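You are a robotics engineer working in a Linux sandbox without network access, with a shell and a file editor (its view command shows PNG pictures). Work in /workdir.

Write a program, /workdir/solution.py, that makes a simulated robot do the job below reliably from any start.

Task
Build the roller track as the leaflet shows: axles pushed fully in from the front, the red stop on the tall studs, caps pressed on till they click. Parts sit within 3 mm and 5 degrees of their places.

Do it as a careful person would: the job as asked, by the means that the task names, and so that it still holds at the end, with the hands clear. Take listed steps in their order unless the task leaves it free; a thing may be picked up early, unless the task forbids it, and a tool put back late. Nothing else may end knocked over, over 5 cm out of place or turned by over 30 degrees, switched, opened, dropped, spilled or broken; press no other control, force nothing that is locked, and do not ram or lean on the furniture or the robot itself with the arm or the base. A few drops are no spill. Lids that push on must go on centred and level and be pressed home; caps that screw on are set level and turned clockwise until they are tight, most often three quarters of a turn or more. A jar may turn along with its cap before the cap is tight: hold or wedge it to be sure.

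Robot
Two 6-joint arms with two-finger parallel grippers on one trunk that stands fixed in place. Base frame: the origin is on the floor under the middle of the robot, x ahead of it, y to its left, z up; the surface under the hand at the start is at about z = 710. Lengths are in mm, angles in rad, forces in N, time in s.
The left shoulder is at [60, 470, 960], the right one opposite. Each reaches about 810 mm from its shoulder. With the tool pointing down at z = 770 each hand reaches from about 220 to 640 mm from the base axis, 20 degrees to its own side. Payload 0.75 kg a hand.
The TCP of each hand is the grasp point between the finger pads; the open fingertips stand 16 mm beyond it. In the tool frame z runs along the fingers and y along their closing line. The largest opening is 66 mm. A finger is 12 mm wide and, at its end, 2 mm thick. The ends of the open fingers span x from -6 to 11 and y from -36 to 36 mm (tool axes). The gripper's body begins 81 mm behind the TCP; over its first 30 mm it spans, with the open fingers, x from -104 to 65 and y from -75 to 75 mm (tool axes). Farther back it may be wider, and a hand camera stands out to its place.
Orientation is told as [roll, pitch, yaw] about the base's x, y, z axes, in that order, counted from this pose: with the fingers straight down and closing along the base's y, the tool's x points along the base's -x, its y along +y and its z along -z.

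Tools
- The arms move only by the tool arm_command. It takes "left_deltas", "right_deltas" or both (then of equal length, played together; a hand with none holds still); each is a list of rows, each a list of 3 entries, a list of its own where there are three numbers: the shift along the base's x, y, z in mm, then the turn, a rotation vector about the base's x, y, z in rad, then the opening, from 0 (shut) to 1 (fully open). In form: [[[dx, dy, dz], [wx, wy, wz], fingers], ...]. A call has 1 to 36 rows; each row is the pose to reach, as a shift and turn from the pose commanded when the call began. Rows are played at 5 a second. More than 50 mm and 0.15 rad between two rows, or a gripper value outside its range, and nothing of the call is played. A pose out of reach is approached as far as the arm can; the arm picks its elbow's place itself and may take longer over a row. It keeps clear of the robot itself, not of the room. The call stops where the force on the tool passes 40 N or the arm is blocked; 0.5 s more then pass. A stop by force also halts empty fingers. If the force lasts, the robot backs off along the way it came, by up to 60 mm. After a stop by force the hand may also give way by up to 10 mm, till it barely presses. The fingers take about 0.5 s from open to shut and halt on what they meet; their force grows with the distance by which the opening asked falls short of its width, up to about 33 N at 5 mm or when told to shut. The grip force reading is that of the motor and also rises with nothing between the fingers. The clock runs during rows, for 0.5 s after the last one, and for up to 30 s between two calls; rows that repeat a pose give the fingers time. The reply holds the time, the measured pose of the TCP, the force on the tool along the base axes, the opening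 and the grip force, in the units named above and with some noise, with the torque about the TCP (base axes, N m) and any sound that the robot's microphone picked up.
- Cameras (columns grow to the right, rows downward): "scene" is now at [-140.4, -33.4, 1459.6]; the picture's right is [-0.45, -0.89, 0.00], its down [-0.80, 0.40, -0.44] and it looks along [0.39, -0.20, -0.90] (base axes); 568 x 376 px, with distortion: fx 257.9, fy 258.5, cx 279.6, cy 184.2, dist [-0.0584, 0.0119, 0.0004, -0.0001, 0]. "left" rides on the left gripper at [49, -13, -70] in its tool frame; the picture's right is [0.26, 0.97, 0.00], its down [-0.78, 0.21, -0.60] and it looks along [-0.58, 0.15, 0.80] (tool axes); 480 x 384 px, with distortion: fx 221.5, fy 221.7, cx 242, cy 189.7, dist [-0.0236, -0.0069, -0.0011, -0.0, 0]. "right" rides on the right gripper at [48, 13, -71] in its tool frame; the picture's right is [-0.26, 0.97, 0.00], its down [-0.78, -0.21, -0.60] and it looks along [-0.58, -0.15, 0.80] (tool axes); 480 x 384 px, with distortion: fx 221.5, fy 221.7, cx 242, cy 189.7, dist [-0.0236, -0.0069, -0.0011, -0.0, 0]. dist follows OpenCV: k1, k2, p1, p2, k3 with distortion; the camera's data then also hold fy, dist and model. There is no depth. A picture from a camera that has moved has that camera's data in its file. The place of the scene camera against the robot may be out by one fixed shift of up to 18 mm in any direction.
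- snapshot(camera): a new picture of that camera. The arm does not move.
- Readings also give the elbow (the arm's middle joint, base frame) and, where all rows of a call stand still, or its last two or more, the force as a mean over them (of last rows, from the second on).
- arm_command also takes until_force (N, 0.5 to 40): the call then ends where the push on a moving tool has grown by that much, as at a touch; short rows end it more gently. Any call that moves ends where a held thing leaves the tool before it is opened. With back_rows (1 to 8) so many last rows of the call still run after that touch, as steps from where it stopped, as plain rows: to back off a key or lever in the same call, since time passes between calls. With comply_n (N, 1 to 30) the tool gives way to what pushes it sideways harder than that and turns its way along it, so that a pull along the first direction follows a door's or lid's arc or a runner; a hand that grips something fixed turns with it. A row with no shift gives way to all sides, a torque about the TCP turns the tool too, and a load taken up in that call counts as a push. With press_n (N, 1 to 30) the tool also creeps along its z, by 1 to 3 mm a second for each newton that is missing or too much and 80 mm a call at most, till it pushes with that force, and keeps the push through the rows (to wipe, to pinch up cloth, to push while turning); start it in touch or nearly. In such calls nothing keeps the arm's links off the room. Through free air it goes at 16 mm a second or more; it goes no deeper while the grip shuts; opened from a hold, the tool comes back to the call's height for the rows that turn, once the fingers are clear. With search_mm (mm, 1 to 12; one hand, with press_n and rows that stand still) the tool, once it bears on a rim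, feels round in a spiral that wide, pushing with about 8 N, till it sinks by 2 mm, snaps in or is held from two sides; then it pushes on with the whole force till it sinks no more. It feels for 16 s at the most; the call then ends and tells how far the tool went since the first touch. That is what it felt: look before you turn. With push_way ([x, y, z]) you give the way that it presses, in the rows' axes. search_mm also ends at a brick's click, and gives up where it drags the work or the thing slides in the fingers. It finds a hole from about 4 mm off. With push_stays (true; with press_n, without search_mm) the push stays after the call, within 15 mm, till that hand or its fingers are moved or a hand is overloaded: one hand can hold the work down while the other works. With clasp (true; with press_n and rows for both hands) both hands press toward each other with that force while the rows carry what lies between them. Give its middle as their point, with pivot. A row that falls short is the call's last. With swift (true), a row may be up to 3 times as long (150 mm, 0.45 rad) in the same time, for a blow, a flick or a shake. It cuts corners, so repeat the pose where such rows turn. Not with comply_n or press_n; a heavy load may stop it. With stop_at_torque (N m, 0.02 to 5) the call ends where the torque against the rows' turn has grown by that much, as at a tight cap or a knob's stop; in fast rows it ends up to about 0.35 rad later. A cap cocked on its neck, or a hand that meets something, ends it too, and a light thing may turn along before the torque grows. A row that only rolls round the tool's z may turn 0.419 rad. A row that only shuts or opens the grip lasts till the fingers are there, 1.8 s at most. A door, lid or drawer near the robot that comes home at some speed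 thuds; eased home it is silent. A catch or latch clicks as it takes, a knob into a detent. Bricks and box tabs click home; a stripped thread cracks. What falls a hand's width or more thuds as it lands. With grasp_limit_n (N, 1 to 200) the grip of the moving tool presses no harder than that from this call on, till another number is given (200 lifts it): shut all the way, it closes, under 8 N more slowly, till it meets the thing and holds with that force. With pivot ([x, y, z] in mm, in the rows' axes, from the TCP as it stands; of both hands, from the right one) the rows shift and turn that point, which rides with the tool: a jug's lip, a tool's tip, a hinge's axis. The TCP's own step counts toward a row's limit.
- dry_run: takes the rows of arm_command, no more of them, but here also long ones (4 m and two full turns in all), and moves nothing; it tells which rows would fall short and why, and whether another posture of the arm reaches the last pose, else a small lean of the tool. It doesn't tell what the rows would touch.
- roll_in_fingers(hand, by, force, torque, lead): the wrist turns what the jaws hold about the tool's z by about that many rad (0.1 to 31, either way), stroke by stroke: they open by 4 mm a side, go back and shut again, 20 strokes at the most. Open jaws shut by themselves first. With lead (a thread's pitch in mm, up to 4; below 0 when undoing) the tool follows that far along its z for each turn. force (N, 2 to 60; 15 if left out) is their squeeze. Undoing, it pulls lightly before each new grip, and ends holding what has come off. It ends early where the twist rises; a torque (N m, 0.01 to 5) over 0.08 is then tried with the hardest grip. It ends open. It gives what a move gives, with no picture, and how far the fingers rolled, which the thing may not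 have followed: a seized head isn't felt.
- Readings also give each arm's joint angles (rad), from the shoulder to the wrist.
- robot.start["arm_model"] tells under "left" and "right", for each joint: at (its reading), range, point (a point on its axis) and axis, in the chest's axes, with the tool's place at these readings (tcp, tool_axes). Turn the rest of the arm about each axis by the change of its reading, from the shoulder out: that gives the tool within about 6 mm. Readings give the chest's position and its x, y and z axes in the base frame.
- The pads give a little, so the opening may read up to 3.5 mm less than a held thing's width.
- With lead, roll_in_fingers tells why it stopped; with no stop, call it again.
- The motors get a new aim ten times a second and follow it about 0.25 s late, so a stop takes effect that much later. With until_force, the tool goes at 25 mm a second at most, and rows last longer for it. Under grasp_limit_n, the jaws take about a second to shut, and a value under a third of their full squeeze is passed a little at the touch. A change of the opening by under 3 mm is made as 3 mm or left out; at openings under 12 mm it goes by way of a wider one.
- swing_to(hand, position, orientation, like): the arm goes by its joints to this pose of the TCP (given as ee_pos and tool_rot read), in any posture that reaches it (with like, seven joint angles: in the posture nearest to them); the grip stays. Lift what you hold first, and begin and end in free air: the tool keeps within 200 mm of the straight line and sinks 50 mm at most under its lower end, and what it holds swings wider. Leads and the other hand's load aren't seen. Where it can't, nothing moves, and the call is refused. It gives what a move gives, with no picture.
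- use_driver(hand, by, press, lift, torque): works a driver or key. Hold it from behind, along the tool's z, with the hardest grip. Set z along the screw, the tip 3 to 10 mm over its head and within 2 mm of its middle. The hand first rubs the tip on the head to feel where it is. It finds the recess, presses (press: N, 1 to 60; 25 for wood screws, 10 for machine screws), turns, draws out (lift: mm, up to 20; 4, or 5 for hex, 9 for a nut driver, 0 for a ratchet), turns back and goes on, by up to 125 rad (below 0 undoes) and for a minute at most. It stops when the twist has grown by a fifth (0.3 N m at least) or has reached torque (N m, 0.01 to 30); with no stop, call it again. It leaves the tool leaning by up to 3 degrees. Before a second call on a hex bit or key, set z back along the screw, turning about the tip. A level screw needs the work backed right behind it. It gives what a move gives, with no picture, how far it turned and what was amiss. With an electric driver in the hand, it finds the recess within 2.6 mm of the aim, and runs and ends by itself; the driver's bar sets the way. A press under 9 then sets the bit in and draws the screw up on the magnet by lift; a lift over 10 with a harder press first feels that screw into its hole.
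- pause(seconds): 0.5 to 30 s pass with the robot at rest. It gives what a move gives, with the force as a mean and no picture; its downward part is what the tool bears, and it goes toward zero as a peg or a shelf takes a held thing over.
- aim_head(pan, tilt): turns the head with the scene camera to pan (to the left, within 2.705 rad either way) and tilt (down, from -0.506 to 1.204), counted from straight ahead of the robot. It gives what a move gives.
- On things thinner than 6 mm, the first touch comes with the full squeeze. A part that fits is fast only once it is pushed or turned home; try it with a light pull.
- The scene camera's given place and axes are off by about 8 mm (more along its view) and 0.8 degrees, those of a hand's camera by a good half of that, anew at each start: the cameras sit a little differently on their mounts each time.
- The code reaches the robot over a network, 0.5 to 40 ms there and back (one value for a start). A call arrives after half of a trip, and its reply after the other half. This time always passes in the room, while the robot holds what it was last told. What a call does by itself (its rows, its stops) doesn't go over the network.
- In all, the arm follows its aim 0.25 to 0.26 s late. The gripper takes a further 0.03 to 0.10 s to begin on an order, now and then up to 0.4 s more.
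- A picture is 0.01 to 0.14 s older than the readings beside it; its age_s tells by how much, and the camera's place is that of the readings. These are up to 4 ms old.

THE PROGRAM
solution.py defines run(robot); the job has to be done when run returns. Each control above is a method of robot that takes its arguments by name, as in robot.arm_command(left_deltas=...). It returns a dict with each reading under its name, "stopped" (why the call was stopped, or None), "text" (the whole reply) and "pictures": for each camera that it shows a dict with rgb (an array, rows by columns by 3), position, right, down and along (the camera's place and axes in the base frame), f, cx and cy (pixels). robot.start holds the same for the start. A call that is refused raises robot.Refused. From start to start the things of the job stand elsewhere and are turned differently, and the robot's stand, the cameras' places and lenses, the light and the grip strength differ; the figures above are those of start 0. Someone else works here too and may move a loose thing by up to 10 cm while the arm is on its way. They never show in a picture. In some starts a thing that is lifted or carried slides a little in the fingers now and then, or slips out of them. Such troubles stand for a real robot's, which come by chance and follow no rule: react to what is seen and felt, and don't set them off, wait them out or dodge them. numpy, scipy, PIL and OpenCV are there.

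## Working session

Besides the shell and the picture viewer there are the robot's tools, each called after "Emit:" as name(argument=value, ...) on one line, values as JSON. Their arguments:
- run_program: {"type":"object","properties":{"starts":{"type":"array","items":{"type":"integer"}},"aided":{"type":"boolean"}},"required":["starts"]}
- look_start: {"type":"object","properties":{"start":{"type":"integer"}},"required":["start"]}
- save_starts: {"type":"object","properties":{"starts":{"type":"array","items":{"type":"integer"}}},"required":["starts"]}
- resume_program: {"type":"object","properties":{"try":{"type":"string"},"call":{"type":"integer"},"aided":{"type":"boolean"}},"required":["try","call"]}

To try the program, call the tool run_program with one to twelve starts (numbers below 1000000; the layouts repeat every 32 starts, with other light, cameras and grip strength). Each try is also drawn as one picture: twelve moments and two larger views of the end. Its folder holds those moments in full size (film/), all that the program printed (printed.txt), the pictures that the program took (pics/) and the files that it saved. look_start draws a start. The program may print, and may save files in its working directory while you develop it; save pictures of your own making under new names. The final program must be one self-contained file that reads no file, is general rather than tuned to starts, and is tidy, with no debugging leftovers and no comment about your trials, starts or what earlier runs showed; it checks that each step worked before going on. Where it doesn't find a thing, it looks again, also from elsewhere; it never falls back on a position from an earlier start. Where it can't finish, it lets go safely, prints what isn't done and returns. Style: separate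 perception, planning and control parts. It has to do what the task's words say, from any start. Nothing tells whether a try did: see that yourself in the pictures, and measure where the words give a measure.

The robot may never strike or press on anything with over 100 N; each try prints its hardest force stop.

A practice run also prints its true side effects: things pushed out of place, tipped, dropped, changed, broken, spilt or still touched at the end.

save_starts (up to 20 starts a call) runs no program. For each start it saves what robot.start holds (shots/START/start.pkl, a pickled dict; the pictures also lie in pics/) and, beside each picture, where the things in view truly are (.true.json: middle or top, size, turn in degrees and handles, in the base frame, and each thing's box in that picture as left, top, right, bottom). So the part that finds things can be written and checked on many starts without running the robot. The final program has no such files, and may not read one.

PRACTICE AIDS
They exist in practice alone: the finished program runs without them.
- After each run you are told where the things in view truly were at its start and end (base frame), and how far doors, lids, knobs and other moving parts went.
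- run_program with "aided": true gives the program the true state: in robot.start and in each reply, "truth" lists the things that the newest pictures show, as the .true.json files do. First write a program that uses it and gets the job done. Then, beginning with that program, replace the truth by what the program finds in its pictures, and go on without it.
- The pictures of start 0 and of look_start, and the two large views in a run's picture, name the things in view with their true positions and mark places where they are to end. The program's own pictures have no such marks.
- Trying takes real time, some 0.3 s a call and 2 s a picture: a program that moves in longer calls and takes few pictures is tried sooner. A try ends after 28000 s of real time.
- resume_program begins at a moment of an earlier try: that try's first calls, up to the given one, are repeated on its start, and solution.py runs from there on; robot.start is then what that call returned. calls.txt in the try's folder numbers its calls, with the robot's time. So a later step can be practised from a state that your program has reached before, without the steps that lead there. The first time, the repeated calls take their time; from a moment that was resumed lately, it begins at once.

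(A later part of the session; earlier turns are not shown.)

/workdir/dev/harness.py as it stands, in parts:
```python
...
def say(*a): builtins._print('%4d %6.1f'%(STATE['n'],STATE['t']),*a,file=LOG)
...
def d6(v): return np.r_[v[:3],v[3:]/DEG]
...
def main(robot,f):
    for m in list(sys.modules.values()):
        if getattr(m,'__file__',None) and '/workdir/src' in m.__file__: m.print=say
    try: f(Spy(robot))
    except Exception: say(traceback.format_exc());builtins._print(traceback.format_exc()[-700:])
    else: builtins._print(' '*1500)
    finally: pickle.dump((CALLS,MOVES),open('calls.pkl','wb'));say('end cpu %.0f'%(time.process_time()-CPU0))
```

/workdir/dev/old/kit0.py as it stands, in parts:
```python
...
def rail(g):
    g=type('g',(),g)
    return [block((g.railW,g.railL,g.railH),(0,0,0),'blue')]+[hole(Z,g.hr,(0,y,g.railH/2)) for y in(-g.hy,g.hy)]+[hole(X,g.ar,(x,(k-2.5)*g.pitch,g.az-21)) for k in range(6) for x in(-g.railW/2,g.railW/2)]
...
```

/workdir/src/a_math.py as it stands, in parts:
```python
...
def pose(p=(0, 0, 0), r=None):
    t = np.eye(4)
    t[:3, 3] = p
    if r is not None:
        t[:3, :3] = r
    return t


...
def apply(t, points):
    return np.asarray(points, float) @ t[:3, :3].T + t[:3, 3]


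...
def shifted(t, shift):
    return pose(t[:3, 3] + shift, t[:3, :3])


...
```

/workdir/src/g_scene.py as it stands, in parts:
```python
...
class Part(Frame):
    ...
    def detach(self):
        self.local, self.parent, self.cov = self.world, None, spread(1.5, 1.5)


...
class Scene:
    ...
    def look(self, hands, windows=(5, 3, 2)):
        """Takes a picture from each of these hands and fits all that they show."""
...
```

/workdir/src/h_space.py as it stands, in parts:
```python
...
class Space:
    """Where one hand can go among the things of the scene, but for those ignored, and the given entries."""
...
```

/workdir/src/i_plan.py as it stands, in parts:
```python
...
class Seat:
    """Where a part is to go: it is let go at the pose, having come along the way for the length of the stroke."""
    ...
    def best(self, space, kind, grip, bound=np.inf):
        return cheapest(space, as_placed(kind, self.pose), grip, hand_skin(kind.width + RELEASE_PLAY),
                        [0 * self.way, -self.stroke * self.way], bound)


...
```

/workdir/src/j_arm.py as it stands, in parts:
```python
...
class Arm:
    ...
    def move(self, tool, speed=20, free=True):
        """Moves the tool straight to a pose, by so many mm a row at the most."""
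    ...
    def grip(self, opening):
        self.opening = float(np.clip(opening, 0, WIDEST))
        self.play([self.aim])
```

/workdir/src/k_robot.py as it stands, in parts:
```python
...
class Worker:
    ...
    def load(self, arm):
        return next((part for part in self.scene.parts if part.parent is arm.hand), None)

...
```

View /workdir/tmp/m.png

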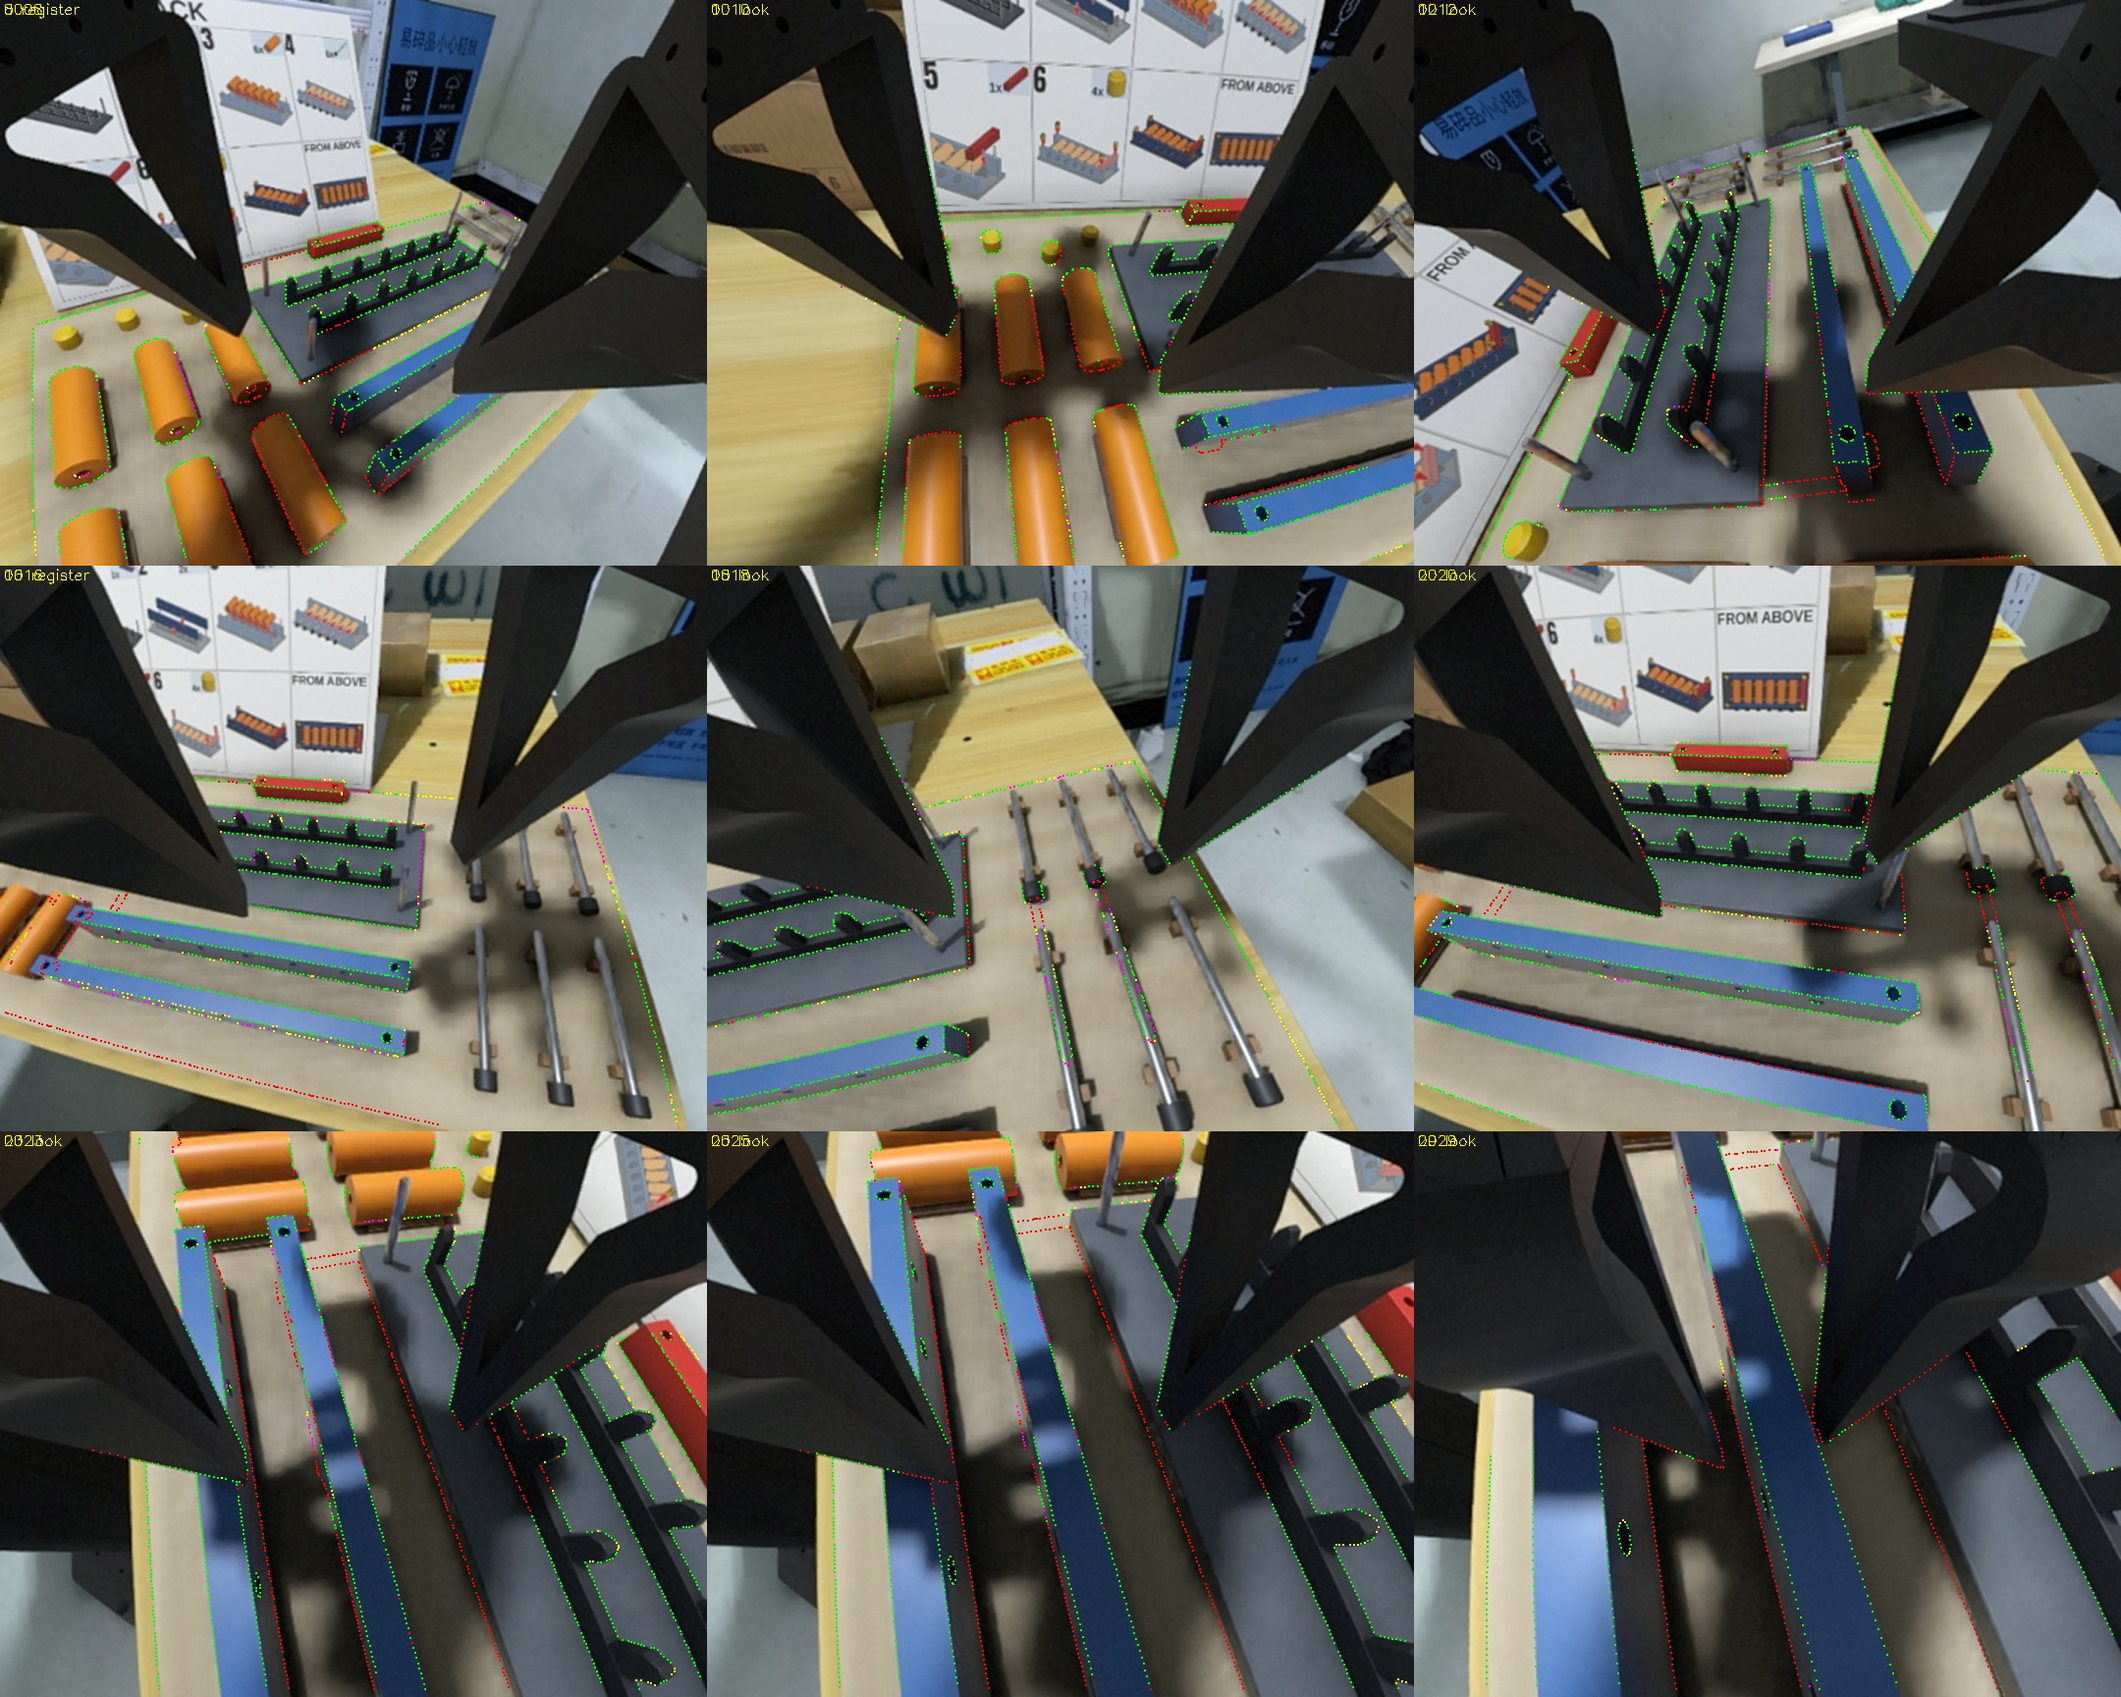

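View /workdir/runs/011_start12/fit/0048.jpg

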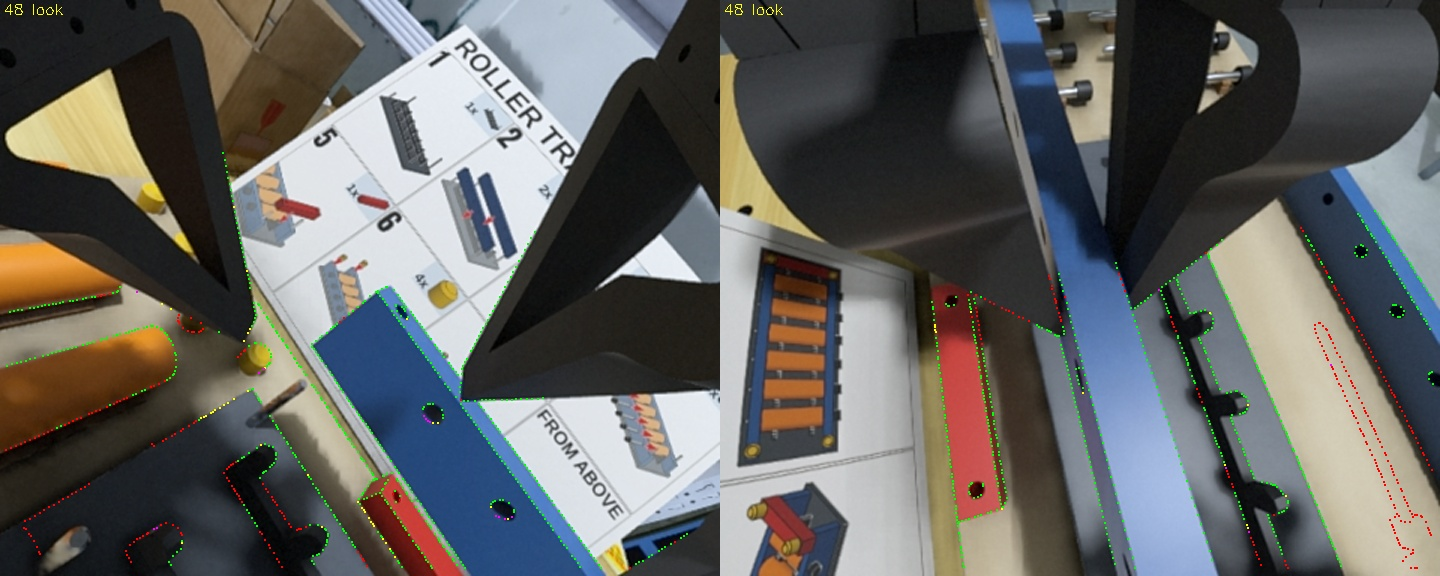

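```bash
cd /workdir; ls runs/011_start12/pics/*.png | tr '\n' ' '; cat tmp/crop.py; python - <<'E'
import cv2,numpy as np
def c(f,x,y,w=45):
    im=cv2.imread(f)[::-1,::-1];x=int(x/1.5);y=int(y/1.5)
    im=im[max(y-w,0):y+w,max(x-w,0):x+w];im=(255*(im/255.)**0.6).astype('u1')
    return cv2.resize(im,(450,450),interpolation=cv2.INTER_CUBIC)
p='runs/011_start12/pics/'
cv2.imwrite('tmp/m.png',np.hstack([c(p+'047_left.png',280,400),c(p+'047_left.png',75,505),c(p+'012_left.png',305,450),c(p+'023_right.png',405,85),c(p+'012_left.png',440,440)]))
E
```

```text
runs/011_start12/pics/000_left.png runs/011_start12/pics/000_right.png runs/011_start12/pics/000_scene.png runs/011_start12/pics/002_left.png runs/011_start12/pics/004_right.png runs/011_start12/pics/005_scene.png runs/011_start12/pics/008_left.png runs/011_start12/pics/009_left.png runs/011_start12/pics/012_left.png runs/011_start12/pics/015_left.png runs/011_start12/pics/019_right.png runs/011_start12/pics/020_right.png runs/011_start12/pics/023_right.png runs/011_start12/pics/025_right.png runs/011_start12/pics/029_right.png runs/011_start12/pics/032_right.png runs/011_start12/pics/034_right.png runs/011_start12/pics/036_right.png runs/011_start12/pics/044_left.png runs/011_start12/pics/045_right.png runs/011_start12/pics/047_left.png runs/011_start12/pics/048_right.png runs/011_start12/pics/050_left.png runs/011_start12/pics/051_right.png runs/011_start12/pics/053_left.png runs/011_start12/pics/054_right.png runs/011_start12/pics/056_left.png runs/011_start12/pics/057_right.png import sys,cv2,numpy as np
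# crop.py out zoom cols  file:x0,y0,x1,y1 (coords in the 180-rotated picture for hand cams)
out,k,cols=sys.argv[1],float(sys.argv[2]),int(sys.argv[3]);ims=[]
for a in sys.argv[4:]:
    f,b=a.split(':');im=cv2.imread(f)
    if 'scene' not in f: im=im[::-1,::-1]
    x0,y0,x1,y1=map(int,b.split(','));im=im[y0:y1,x0:x1]
    im=(255*(im/255.)**0.7).astype('u1')
    ims.append(cv2.resize(im,None,fx=k,fy=k,interpolation=cv2.INTER_CUBIC))
H=max(i.shape[0] for i in ims);W=max(i.shape[1] for i in ims)
ims=[np.pad(i,((0,H-i.shape[0]),(0,W-i.shape[1]),(0,0))) for i in ims]
while len(ims)%cols: ims.append(np.zeros_like(ims[0]))
cv2.imwrite(out,np.vstack([np.hstack(ims[i:i+cols]) for i in range(0,len(ims),cols)]))
```

View /workdir/tmp/m.png

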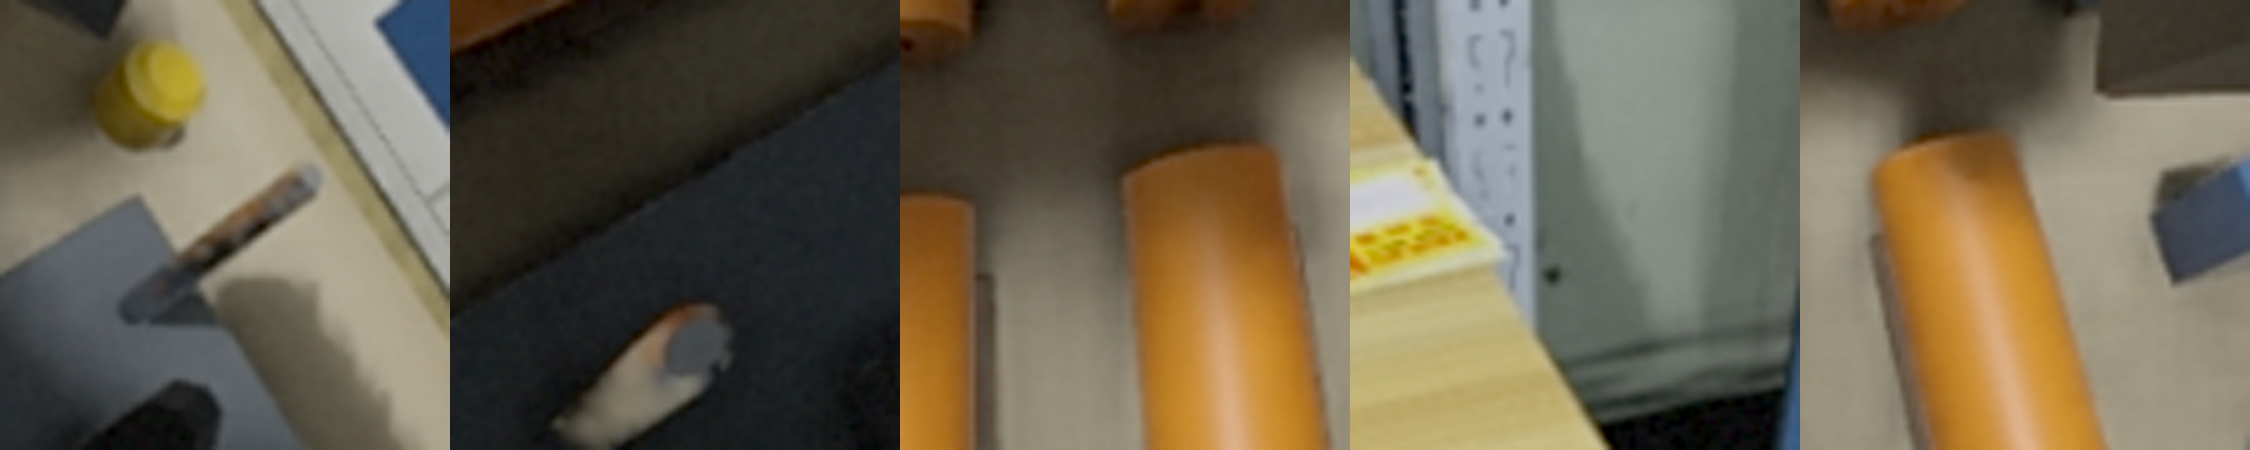

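```bash
cd /workdir; cat > solution.py <<'E'
import sys;sys.path[:0]=['/workdir/src','/workdir/dev']
from harness import *
from k_robot import *
def job(robot):
    w=load('/workdir/runs/011_start12/ck/0048.pkl',robot);S=w.scene;arm=w.arms[1];rail=w.load(arm)
    _,goal=Seat(pose((48,0,33)),-Z,80).best(Space(S,arm.hand),RAIL,inv(rail.local))
    for d in (75.5,74,72,70,66,60,56,54,52,50,48,44,35,20,8,3,0,-2):
        arm.move(shifted(goal,Z*d)@inv(rail.local),5,free=False);S.look(S.hands)
        say('keys',d,(apply(rail.world,RAIL.keys)-apply(goal,RAIL.keys)).ravel(),'inhand',d6(gap(rail.local,np.eye(4))))
    arm.grip(24);rail.detach();arm.move(shifted(arm.hand.local,40*Z));S.look(S.hands)
    say('keys',(apply(rail.world,RAIL.keys)-apply(goal,RAIL.keys)).ravel())
def run(robot): main(robot,job)
E
```

```text
(no output)
```

Emit:
resume_program(try="runs/011_start12", call=48, aided=true)

```text
start 12: the program ran to its end; ended at 112 s after 58 calls; force stops 0; side effects: none; picture: runs/012_start12/film.png
truly, at the start (base frame, mm): blue side rail middle [308.0, -155.0, 743.0], turned -90.0 degrees; blue side rail middle [356.0, -155.0, 743.0], turned -90.0 degrees; orange roller middle [339.0, 161.0, 737.0], turned -90.0 degrees; headed axle middle [354.0, -370.0, 734.0], turned -90.0 degrees; orange roller middle [339.0, 103.0, 737.0], turned -90.0 degrees; headed axle middle [354.0, -420.0, 734.0], turned -90.0 degrees; orange roller middle [339.0, 45.0, 737.0], turned -90.0 degrees; headed axle middle [354.0, -470.0, 734.0], turned -90.0 degrees; orange roller middle [451.0, 161.0, 737.0], turned -90.0 degrees; headed axle middle [506.0, -370.0, 734.0], turned -90.0 degrees; orange roller middle [451.0, 103.0, 737.0], turned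 -90.0 degrees; headed axle middle [506.0, -420.0, 734.0], turned -90.0 degrees; orange roller middle [451.0, 45.0, 737.0], turned -90.0 degrees; headed axle middle [506.0, -470.0, 734.0], turned -90.0 degrees; red end stop middle [571.0, -155.0, 733.0], turned -90.0 degrees; yellow stud cap middle [549.0, 165.0, 730.0], turned -90.0 degrees
truly, at the end (base frame, mm): blue side rail middle [308.0, -155.0, 743.0], turned -90.0 degrees; blue side rail middle [517.0, -155.0, 755.0], turned 90.0 degrees; orange roller middle [339.0, 161.0, 737.0], turned -90.0 degrees; headed axle middle [354.0, -370.0, 734.0], turned -90.0 degrees; orange roller middle [339.0, 103.0, 737.0], turned -90.0 degrees; headed axle middle [354.0, -420.0, 734.0], turned -90.0 degrees; orange roller middle [339.0, 45.0, 737.0], turned -90.0 degrees; headed axle middle [354.0, -470.0, 734.0], turned -90.0 degrees; orange roller middle [451.0, 161.0, 737.0], turned -90.0 degrees; headed axle middle [506.0, -370.0, 734.0], turned -90.0 degrees; orange roller middle [451.0, 103.0, 737.0], turned -90.0 degrees; headed axle middle [506.0, -420.0, 734.0], turned -90.0 degrees; orange roller middle [451.0, 45.0, 737.0], turned -90.0 degrees; headed axle middle [506.0, -470.0, 734.0], turned -90.0 degrees; red end stop middle [571.0, -155.0, 733.0], turned -90.0 degrees; yellow stud cap middle [549.0, 165.0, 730.0], turned -90.0 degrees
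```

```bash
cd /workdir; grep -v ' look ' runs/012_start12/log.txt | cut -c1-200
```

```text
  49   91.3   move r 1 miss [ 1.  -1.1  0.2  0.1 -0.1 -0. ] q [-2.9 -0.2  0.1  0.9 -0.8 -3.4] F [0.7, 2.4, 0.3] w 13.9
  51   91.3 keys 75.5 [ 0.6 -1.2 75.7  0.7 -1.2 75.4] inhand [   1.2   -0.1   13.1 -119.4  119.2  -16. ]
  52   92.3   move r 1 miss [ 0.7 -1.   0.   0.2 -0.   0. ] q [-3.1 -0.3  1.   3.2 -1.1 -4.7] F [-0.3, 0.5, -0.2] w 13.9
  54   92.3 keys 74 [ 1.2 -1.  74.3  0.8 -1.  73.5] inhand [   1.2   -0.1   13.1 -119.5  119.2  -15.9]
  55   93.3   move r 1 miss [-0.4 -0.3 -0.9  0.2 -0.2 -0.1] q [ -0.5  -3.1   9.8   2.3 -10.2  -2.8] F [1.7, 0.8, 0.1] w 13.9
  57   93.3 keys 72 [ 0.2 -0.6 71.2 -0.3 -0.6 70.8] inhand [   1.2   -0.1   13.1 -119.4  119.2  -16. ]
  58   94.3   move r 1 miss [-0.6 -1.3 -1.  -0.2  0.1  0. ] q [-0.6 -0.9  4.6 -3.  -0.7 -0.2] F [-6.7, -3.7, -1.4] w 13.9
  60   94.3 keys 70 [-0.8 -0.6 68.8 -0.2 -0.6 69.8] inhand [   1.3   -0.1   12.9 -119.3  119.2  -16. ]
  61   95.3   move r 1 miss [ 1.1  0.3 -0.8 -0.1 -0.1  0.1] q [ 0.5  4.9 -7.  -3.4  1.4  0.3] F [-5.0, -3.5, -1.2] w 13.9
  63   95.3 keys 66 [-0.1 -0.1 64.4  0.8 -0.1 65.5] inhand [   1.    -0.1   13.2 -119.3  119.2  -16.1]
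  64   96.3   move r 1 miss [ 0.3  0.5 -0.5  0.1 -0.2  0. ] q [ 0.8 -0.1  2.1  0.2 -6.1 -1.6] F [1.2, -0.9, 0.2] w 13.9
  66   96.3 keys 60 [ 1.3  0.6 59.7  0.8  0.6 59.5] inhand [   1.1   -0.1   13.1 -119.4  119.1  -16.1]
  67   97.3   move r 1 miss [ 0.9  0.4 -0.5  0.  -0.4  0. ] q [ 0.7  0.3  1.3 -1.7 -7.7 -0.5] F [1.5, 1.0, 0.1] w 13.9
  69   97.3 keys 56 [ 0.6  0.5 55.9  0.8  0.5 55.6] inhand [   1.1   -0.1   13.1 -119.3  119.1  -16.1]
  70   98.3   move r 1 miss [-1.2  0.3 -1.5 -0.   0.1  0.5] q [ 1.   1.6  2.5  2.2 -0.4 -8.4] F [-1.1, -0.9, -0.7] w 13.9
  72   98.3 keys 54 [-2.5  0.2 52.5 -0.2  0.2 52.3] inhand [   1.1   -0.1   13.2 -119.3  119.1  -16.1]
  73   99.3   move r 1 miss [-0.5  0.1  0.1  0.  -0.2  0.3] q [ 0.8 -2.7  5.   0.  -4.2 -4.9] F [-0.2, -0.8, 0.3] w 13.9
  75   99.3 keys 52 [-1.3  0.3 52.4  0.1  0.3 51.9] inhand [   1.2   -0.1   13.1 -119.3  119.1  -16. ]
  76  100.2   move r 1 miss [-0.3  0.2 -1.1 -0.3 -0.1 -0. ] q [ 2.4  1.   1.  -5.7 -2.8  4.5] F [-4.3, -3.1, -1.1] w 13.9
  78  100.2 keys 50 [ 0.7 -0.5 48.1  0.2 -0.5 49.7] inhand [   1.1   -0.1   12.9 -119.3  119.1  -16.1]
  79  101.2   move r 1 miss [ 0.6  0.7 -1.7  0.1 -0.4  0. ] q [  1.4   1.6   3.1  -0.9 -10.9  -1.8] F [-0.8, -1.2, -0.1] w 13.9
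  81  101.2 keys 48 [ 0.4  0.5 45.8  0.7  0.5 46.6] inhand [   1.3   -0.1   12.9 -119.2  119.   -16.3]
  82  102.1   move r 1 miss [-0.1 -0.8 -2.6 -0.2  0.1 -0. ] q [-0.3  4.5  0.  -2.9 -1.1  1.6] F [-3.2, -1.6, 0.0] w 13.9
  84  102.1 keys 44 [-0.1 -0.2 42.4 -0.  -0.2 42.1] inhand [   1.4   -0.    12.9 -119.4  119.2  -16.2]
  85  103.2   move r 2 miss [ 0.4  0.3 -1.6  0.2 -0.1  0.2] q [-0.7  3.1  0.6  3.8 -5.6 -8.1] F [-1.0, 0.7, -0.1] w 13.9
  87  103.2 keys 35 [ 0.5 -0.3 33.6  0.9 -0.3 33.1] inhand [   1.3   -0.    13.  -119.3  119.1  -16.3]
  88  104.6   move r 3 miss [ 1.   0.2 -0.1  0.2 -0.3 -0. ] q [-0.7 -0.4  1.7  1.7 -7.2 -2.6] F [1.7, 0.5, -0.6] w 13.9
  90  104.6 keys 20 [ 0.8  0.4 19.   0.6  0.4 19.5] inhand [   1.2   -0.    12.9 -119.2  118.9  -16.6]
  91  106.0   move r 3 miss [ 0.2  0.1  0.5 -0.  -0.2  0.2] q [ 0.5 -1.1  0.2 -1.4 -0.7 -2.8] F [0.8, 0.8, 0.0] w 13.9
  93  106.0 keys 8 [ 0.1 -0.5  7.8  1.  -0.5  8. ] inhand [   1.2   -0.    12.9 -119.3  118.9  -16.5]
  94  106.9   move r 1 miss [-0.1 -0.4  0.8  0.   0.1  0.1] q [-0.9 -1.7  0.6  0.8  2.6 -1.9] F [0.2, 0.5, -0.7] w 13.9
  96  106.9 keys 3 [ 0.  -0.6  3.8  0.4 -0.6  4.8] inhand [   1.3   -0.    12.7 -119.1  118.8  -16.6]
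  97  107.9   move r 1 miss [ 1.  -0.9  0.6 -0.  -0.1  0.1] q [-2.1 -0.4 -1.5 -1.   1.3 -3.9] F [0.5, 0.8, 1.1] w 13.9
  99  107.9 keys 0 [0.1 0.2 1.4 0.8 0.2 1.2] inhand [   1.3   -0.    12.8 -119.1  118.8  -16.6]
 100  108.8   move r 1 miss [ 0.1  0.7  2.4  0.3 -0.1  0. ] q [-0.1 -4.7  1.1  4.1  0.9 -2.6] F [0.4, 0.9, 5.3] w 13.9
 102  108.8 keys -2 [ 0.6  0.2 -0.6  0.7  0.2  1.1] inhand [   1.3   -0.    12.8 -118.8  118.4  -17.1]
 104  111.8   move r 2 miss [-0.1 -1.9 -1.1 -0.3  0.1  0. ] q [-1.7  0.3  2.2 -4.3  1.  -0.1] F [-0.8, 0.2, -3.3] w 23.9
 106  111.8 keys [ 0.3  0.2 -0.5  0.8  0.2  0.5]
 106  111.8 end cpu 5
```

```bash
cd /workdir; python - <<'E'
import pickle,numpy as np
np.set_printoptions(precision=1,suppress=True,linewidth=220)
f=lambda v:' '.join('%5.1f'%x for x in v)
for r in ('011_start12','012_start12','011_start0'):
    C,M=pickle.load(open(f'runs/{r}/calls.pkl','rb'));prev={}
    for n,side,goal,q,aim,way,bias,L in M:
        p=prev.get(side,(q,aim));prev[side]=(q,aim)
        print(n,side[0],'e',f((aim-q)*1e3),'| way',''.join('+' if w>0 else '-' for w in way),'| dq',f(np.clip((q-p[0])*1e3,-99,99)),'| daim',f(np.clip((aim-p[1])*1e3,-99,99)),'| L',f(L[1:5]))
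    print()
E
```

```text
6 l e   2.3  -5.3 -10.5   2.3 -10.1  -4.9 | way ++-+-- | dq   0.0   0.0   0.0   0.0   0.0   0.0 | daim   0.0   0.0   0.0   0.0   0.0   0.0 | L   6.8   3.6  -0.0   0.2
9 l e  -5.8  -1.4 -15.4   7.7   6.9   2.3 | way -+-+++ | dq -99.0  99.0 -98.0  79.0  99.0  99.0 | daim -99.0  99.0 -99.0  84.4  99.0  99.0 | L   7.3   3.4  -0.1   0.1
11 l e   0.9  -9.3  -8.5  -0.4  -6.0  -5.5 | way ++---- | dq  99.0  99.0 -99.0 -99.0 -99.0 -99.0 | daim  99.0  99.0 -99.0 -99.0 -99.0 -99.0 | L   8.2   3.6   0.1   0.2
13 l e  -6.2 -25.0   3.5   5.3   0.5  -0.9 | way --++++ | dq -99.0 -99.0  99.0  99.0  99.0  99.0 | daim -99.0 -99.0  99.0  99.0  99.0  99.0 | L   3.6   3.5   0.0   0.0
14 r e   1.7  -2.1  -7.0   2.0  -8.1  -4.7 | way ++-+-- | dq   0.0   0.0   0.0   0.0   0.0   0.0 | daim   0.0   0.0   0.0   0.0   0.0   0.0 | L   4.3   3.4  -0.1   0.0
17 r e  -4.9   2.3  -3.4  -1.4  -0.9  -1.1 | way -+++-- | dq -99.0  80.0  99.0  44.0 -99.0 -11.0 | daim -99.0  84.4  99.0  40.6 -99.0  -7.3 | L   4.4   3.0  -0.1   0.0
19 r e   4.6  -5.3  -9.9   2.8   8.3   2.1 | way ++-+++ | dq  99.0  99.0 -99.0   3.0  42.0  12.0 | daim  99.0  99.0 -99.0   7.2  51.2  15.2 | L   5.5   3.0  -0.1   0.0
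21 r e  -2.1 -21.1  -2.6  -2.3   3.7   4.8 | way --+-++ | dq -99.0 -99.0  96.0 -99.0  99.0  99.0 | daim -99.0 -99.0  99.0 -99.0  99.0  99.0 | L   3.1   3.5   0.0   0.0
22 r e   3.0  -6.2  -8.5  -2.8  -1.9  -6.4 | way ++---- | dq  99.0  99.0 -99.0 -99.0 -99.0 -99.0 | daim  99.0  99.0 -99.0 -99.0 -99.0 -99.0 | L   7.5   2.9   0.1  -0.2
24 r e  -4.6  -2.8   6.1  -0.3 -11.2  -5.2 | way -+++-- | dq -10.0  26.0  42.0   5.0 -70.0  -8.0 | daim -17.7  29.4  56.6   7.5 -79.3  -6.9 | L   7.5   2.8   0.1  -0.2
26 r e  -8.3  -5.4   5.6  -3.4  -6.9   1.2 | way -++--+ | dq  -2.0  37.0  31.0 -10.0 -68.0   8.0 | daim  -5.7  34.5  30.5 -13.0 -63.7  14.5 | L   7.5   2.6   0.1  -0.2
28 r e  -4.6  -5.0   2.3  -3.2  -2.9   3.8 | way -++--+ | dq  -7.0   9.0   7.0  -4.0 -15.0   0.0 | daim  -3.3   9.4   3.7  -3.8 -11.1   2.5 | L   7.5   2.6   0.1  -0.2
31 r e  -3.3 -52.8  -1.4   4.2   8.5  -5.9 | way --+++- | dq  -2.0 -40.0   4.0   0.0  47.0  -7.0 | daim  -0.8 -87.8   0.3   7.3  58.4 -16.7 | L   7.4   2.7   0.1  -0.2
33 r e   0.1 -13.1 -12.3   3.3  -2.0   6.8 | way -+-+-+ | dq -99.0  28.0 -99.0  99.0   8.0  99.0 | daim -99.0  67.7 -99.0  99.0  -2.4  99.0 | L   8.4   3.5  -0.2   0.1
34 l e   4.2  -2.8 -20.1  -6.7  -0.1   3.6 | way ++---+ | dq  99.0  99.0 -99.0 -99.0 -99.0  99.0 | daim  99.0  99.0 -99.0 -99.0 -99.0  99.0 | L   8.4   3.6   0.2   0.3
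37 r e   3.5 -10.7  -2.1   5.3  -6.7  -7.6 | way ++++-- | dq   5.0   1.0  12.0   7.0 -12.0  -2.0 | daim   8.4   3.3  22.2   9.0 -16.8 -16.4 | L   8.3   3.5  -0.2   0.1
40 r e   0.8 -10.0  -3.2   1.5  -5.0  -0.5 | way ++++-- | dq   2.0   4.0   5.0   6.0 -12.0 -12.0 | daim  -0.7   4.7   3.9   2.2 -10.3  -4.9 | L   8.4   3.5  -0.2   0.1
43 r e   1.3  -7.2  -1.7   3.2  -6.6   2.2 | way ++++-+ | dq   0.0   3.0   0.0   0.0  -5.0   6.0 | daim   0.5   5.8   1.5   1.7  -6.5   8.7 | L   8.4   3.5  -0.2   0.1
46 r e  -1.9  -9.9  -2.5   3.6  -9.3  -6.5 | way -+++-- | dq  -3.0   6.0   0.0   0.0   0.0   0.0 | daim  -6.1   3.3  -0.9   0.4  -2.7  -8.7 | L   8.4   3.5  -0.2   0.1

49 r e   0.3  -9.1  -2.2   2.4  -6.2  -1.6 | way -+++-- | dq   0.0   0.0   0.0   0.0   0.0   0.0 | daim   0.0   0.0   0.0   0.0   0.0   0.0 | L   8.4   3.5  -0.2   0.1
52 r e   5.2  -9.1  -3.1   0.1  -6.0   7.9 | way ++++-+ | dq   0.0   2.0   2.0   2.0  -5.0  -2.0 | daim   4.9   2.1   1.1  -0.3  -4.7   7.4 | L   8.4   3.5  -0.2   0.1
55 r e   2.6  -6.2 -11.9  -4.0   3.1   6.0 | way +++--+ | dq   3.0   0.0  10.0   0.0 -12.0   0.0 | daim   0.4   2.8   1.2  -4.1  -2.9  -1.9 | L   8.4   3.4  -0.2   0.1
58 r e   2.7  -8.5 -15.4   1.3   4.7   3.4 | way ++--++ | dq   0.0   5.0  -3.0  -3.0   5.0   0.0 | daim   0.1   2.7  -6.5   2.3   6.6  -2.6 | L   8.4   3.4  -0.2   0.1
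61 r e   1.6 -14.3  -3.7   6.7  -8.5  -5.2 | way ++-+-- | dq   0.0  11.0  -6.0   1.0  -7.0  -2.0 | daim  -1.1   5.2   5.7   6.4 -20.3 -10.6 | L   8.4   3.4  -0.2   0.1
64 r e   1.3  -9.3  -4.2   3.1  -1.0  -3.3 | way ++++-- | dq   0.0   5.0  11.0   6.0 -21.0  -5.0 | daim  -0.2  10.0  10.6   2.4 -13.4  -3.1 | L   8.4   3.4  -0.2   0.1
67 r e   1.4  -9.7  -3.3   5.0   0.6  -4.4 | way ++++-- | dq   0.0   5.0   5.0   1.0 -11.0  -5.0 | daim   0.1   4.6   5.9   2.9  -9.4  -6.1 | L   8.4   3.4  -0.2   0.1
70 r e   1.1 -11.0  -4.5   1.1   4.4   3.5 | way +++++- | dq   0.0   5.0   2.0   4.0   2.0  -9.0 | daim  -0.3   3.7   0.8   0.1   5.8  -1.1 | L   8.4   3.4  -0.2   0.1
73 r e   1.2  -6.7 -15.7  -1.7   8.3   8.1 | way ++--++ | dq   0.0   0.0   1.0  -2.0  -5.0   3.0 | daim   0.1   4.3 -10.2  -4.8  -1.2   7.6 | L   8.4   3.4  -0.2   0.1
76 r e  -0.3 -10.5 -11.7   4.0  -4.3  -1.3 | way ++---+ | dq   2.0   6.0  -1.0  -7.0  -5.0   9.0 | daim   0.4   2.2   3.0  -1.3 -17.6  -0.4 | L   8.4   3.4  -0.2   0.1
79 r e  -4.0 -11.1  -5.1   4.2   3.9  -3.1 | way -+++-- | dq   0.0   3.0   5.0   7.0 -13.0  -9.0 | daim  -3.6   2.4  11.6   7.2  -4.8 -10.8 | L   8.4   3.4  -0.2   0.1
82 r e  -2.3 -13.9  -2.0   6.2  -6.0  -6.5 | way -+++-- | dq  -3.0   9.0   0.0   4.0   0.0  -3.0 | daim  -1.4   6.1   3.1   6.0  -9.8  -6.4 | L   8.4   3.4  -0.2   0.1
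85 r e  -1.9 -12.6  -2.5  -0.6  -1.5   3.2 | way -+++-- | dq   0.0  16.0   2.0   5.0 -19.0 -11.0 | daim   0.4  17.3   1.5  -1.8 -14.5  -1.3 | L   8.5   3.3  -0.2   0.1
88 r e   2.8  -9.2  -3.5   1.6   0.1  -2.3 | way ++++-- | dq   1.0  22.0   7.0   5.0 -33.0  -8.0 | daim   5.7  25.5   6.0   7.2 -31.4 -13.5 | L   8.5   3.3  -0.2   0.1
91 r e  -3.1  -8.5  -2.0   4.7  -6.4  -2.2 | way -+++-- | dq  -1.0  19.0   3.0   7.0 -19.0 -14.0 | daim  -6.9  19.7   4.5  10.1 -25.5 -13.8 | L   8.5   3.2  -0.2   0.1
94 r e  -1.7  -7.9  -2.4   2.5  -9.6  -3.1 | way -+++-- | dq   0.0   7.0   2.0   4.0  -7.0  -2.0 | daim   1.4   7.6   1.6   1.8 -10.3  -2.9 | L   8.5   3.2  -0.2   0.1
97 r e  -0.5  -9.2  -0.2   4.3  -8.4  -1.0 | way -+++-- | dq  -2.0   6.0   3.0   5.0 -12.0  -9.0 | daim  -0.8   4.7   5.1   6.8 -10.7  -7.0 | L   8.5   3.2  -0.2   0.1
100 r e  -2.5  -4.9  -2.8  -0.8  -8.0  -2.3 | way -+++-- | dq   0.0   1.0   2.0   5.0  -4.0  -2.0 | daim  -2.0   5.3  -0.6  -0.0  -3.6  -3.3 | L   8.5   3.2  -0.2   0.1
104 r e  -0.9 -49.8 -12.8   2.6   3.1   3.2 | way ----++ | dq  -2.0 -71.0  -7.0 -19.0  75.0  28.0 | daim  -0.5 -99.0 -17.0 -15.6  86.0  33.6 | L   8.4   3.3  -0.2   0.1

6 l e   0.3  -3.0 -20.9   5.0   0.8  -1.2 | way ++-+-+ | dq   0.0   0.0   0.0   0.0   0.0   0.0 | daim   0.0   0.0   0.0   0.0   0.0   0.0 | L   7.8   3.7  -0.2   0.3
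9 l e  -1.0 -37.9   4.0  -5.1  -3.2  -4.0 | way --+-+- | dq -98.0  -7.0  99.0 -99.0  79.0 -99.0 | daim -99.0 -41.9  99.0 -99.0  75.0 -99.0 | L   7.4   3.4  -0.0   0.2
11 l e   1.6  -1.4 -25.9   6.6   2.7   1.8 | way ++-+++ | dq  99.0  99.0 -99.0  99.0   3.0  99.0 | daim  99.0  99.0 -99.0  99.0   8.9  99.0 | L   9.3   3.8  -0.2   0.3
13 l e  -0.6 -27.3   2.2   0.7   4.1  -0.5 | way --+-+- | dq -99.0 -99.0  99.0 -99.0  99.0 -99.0 | daim -99.0 -99.0  99.0 -99.0  99.0 -99.0 | L   3.7   3.5   0.0   0.0
14 r e   1.6  -0.1  -0.4   5.4  -1.3  -5.9 | way ++++-- | dq   0.0   0.0   0.0   0.0   0.0   0.0 | daim   0.0   0.0   0.0   0.0   0.0   0.0 | L   3.4   3.3  -0.1  -0.0
17 r e  -2.6   0.6  -4.2   0.4  -4.7   4.0 | way -++--+ | dq -99.0  99.0  17.0 -46.0 -99.0  99.0 | daim -99.0  99.0  13.2 -51.1 -99.0  99.0 | L   4.2   2.9  -0.0  -0.0
19 r e   4.6  -1.9 -10.1  -0.1  -3.0   0.2 | way ++---+ | dq  99.0  71.0 -51.0   0.0 -33.0  68.0 | daim  99.0  68.5 -56.9  -0.4 -31.3  64.2 | L   4.6   2.9  -0.0  -0.0
21 r e  -2.5 -25.8 -15.2  -2.3   6.6   2.2 | way ----+- | dq -99.0 -99.0 -92.0 -57.0  99.0 -79.0 | daim -99.0 -99.0 -97.1 -59.2  99.0 -77.0 | L   3.1   3.5  -0.0  -0.0
22 r e   0.8  -0.6   1.6  11.1  -5.0 -11.6 | way ++++-- | dq  99.0  99.0  99.0  99.0 -99.0 -99.0 | daim  99.0  99.0  99.0  99.0 -99.0 -99.0 | L   5.3   2.4  -0.1   0.0
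24 r e   3.5   4.0 -11.7   8.6  -3.3  -4.5 | way ++-+-- | dq  19.0  77.0   0.0  43.0 -77.0 -40.0 | daim  21.6  81.6 -13.3  40.5 -75.2 -32.9 | L   5.5   2.2  -0.1   0.0
26 r e   3.5   0.5 -12.7   2.0  -4.7   6.7 | way ++-+-- | dq  16.0  73.0  -9.0  48.0 -54.0 -44.0 | daim  16.0  69.4 -10.0  41.5 -55.4 -32.8 | L   5.6   2.0  -0.1   0.0
28 r e   5.9  -2.3 -12.4  -0.5  -2.8   8.2 | way ++-+-+ | dq   3.0  21.0  -5.0   7.0 -16.0   2.0 | daim   5.5  18.3  -4.8   4.4 -14.1   3.5 | L   5.7   2.0  -0.1   0.0
31 r e   2.1 -45.6 -13.1  -7.9  12.9  11.8 | way +---++ | dq   4.0 -56.0  -5.0 -58.0  56.0  66.0 | daim   0.1 -99.0  -5.6 -65.4  71.6  69.6 | L   5.6   2.2  -0.1   0.0
32 r e  -0.3 -12.7   3.2  11.7  -5.6  -5.6 | way ++++-- | dq -99.0  99.0 -99.0 -99.0  99.0  88.0 | daim -99.0  99.0 -99.0 -99.0  99.0  70.6 | L   7.7   3.3  -0.1   0.0
33 l e   2.0 -10.3  -7.6  -8.6  -9.1   5.1 | way ++---+ | dq  99.0  99.0 -99.0 -99.0 -99.0  99.0 | daim  99.0  99.0 -99.0 -99.0 -99.0  99.0 | L   8.4   4.0   0.2   0.4
36 r e   1.5 -54.7   1.8   4.6  -3.7  -3.2 | way +-++-- | dq   3.0   3.0  14.0   7.0 -19.0   0.0 | daim   4.8 -39.1  12.6  -0.1 -17.1   2.4 | L   7.7   3.3  -0.1   0.0
39 r e   2.0 -50.1   0.4   0.1  -1.8  -4.3 | way +-+--- | dq   0.0  -1.0   7.0  -4.0 -13.0  -2.0 | daim   0.5   3.7   5.6  -8.5 -11.1  -3.1 | L   7.7   3.3  -0.1   0.0
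42 r e  -0.2  -4.0  -6.3   4.8   1.8  -1.9 | way ++++-- | dq   2.0   0.0   9.0   4.0 -10.0  -5.0 | daim  -0.2  46.1   2.3   8.7  -6.4  -2.6 | L   7.7   3.3  -0.1   0.0
45 r e  -3.3  -7.6 -16.5   5.0   6.1   0.1 | way -+-++- | dq  -2.0   8.0  -2.0   2.0   3.0  -4.0 | daim  -5.1   4.3 -12.1   2.2   7.3  -2.1 | L   7.7   3.3  -0.1   0.0
```

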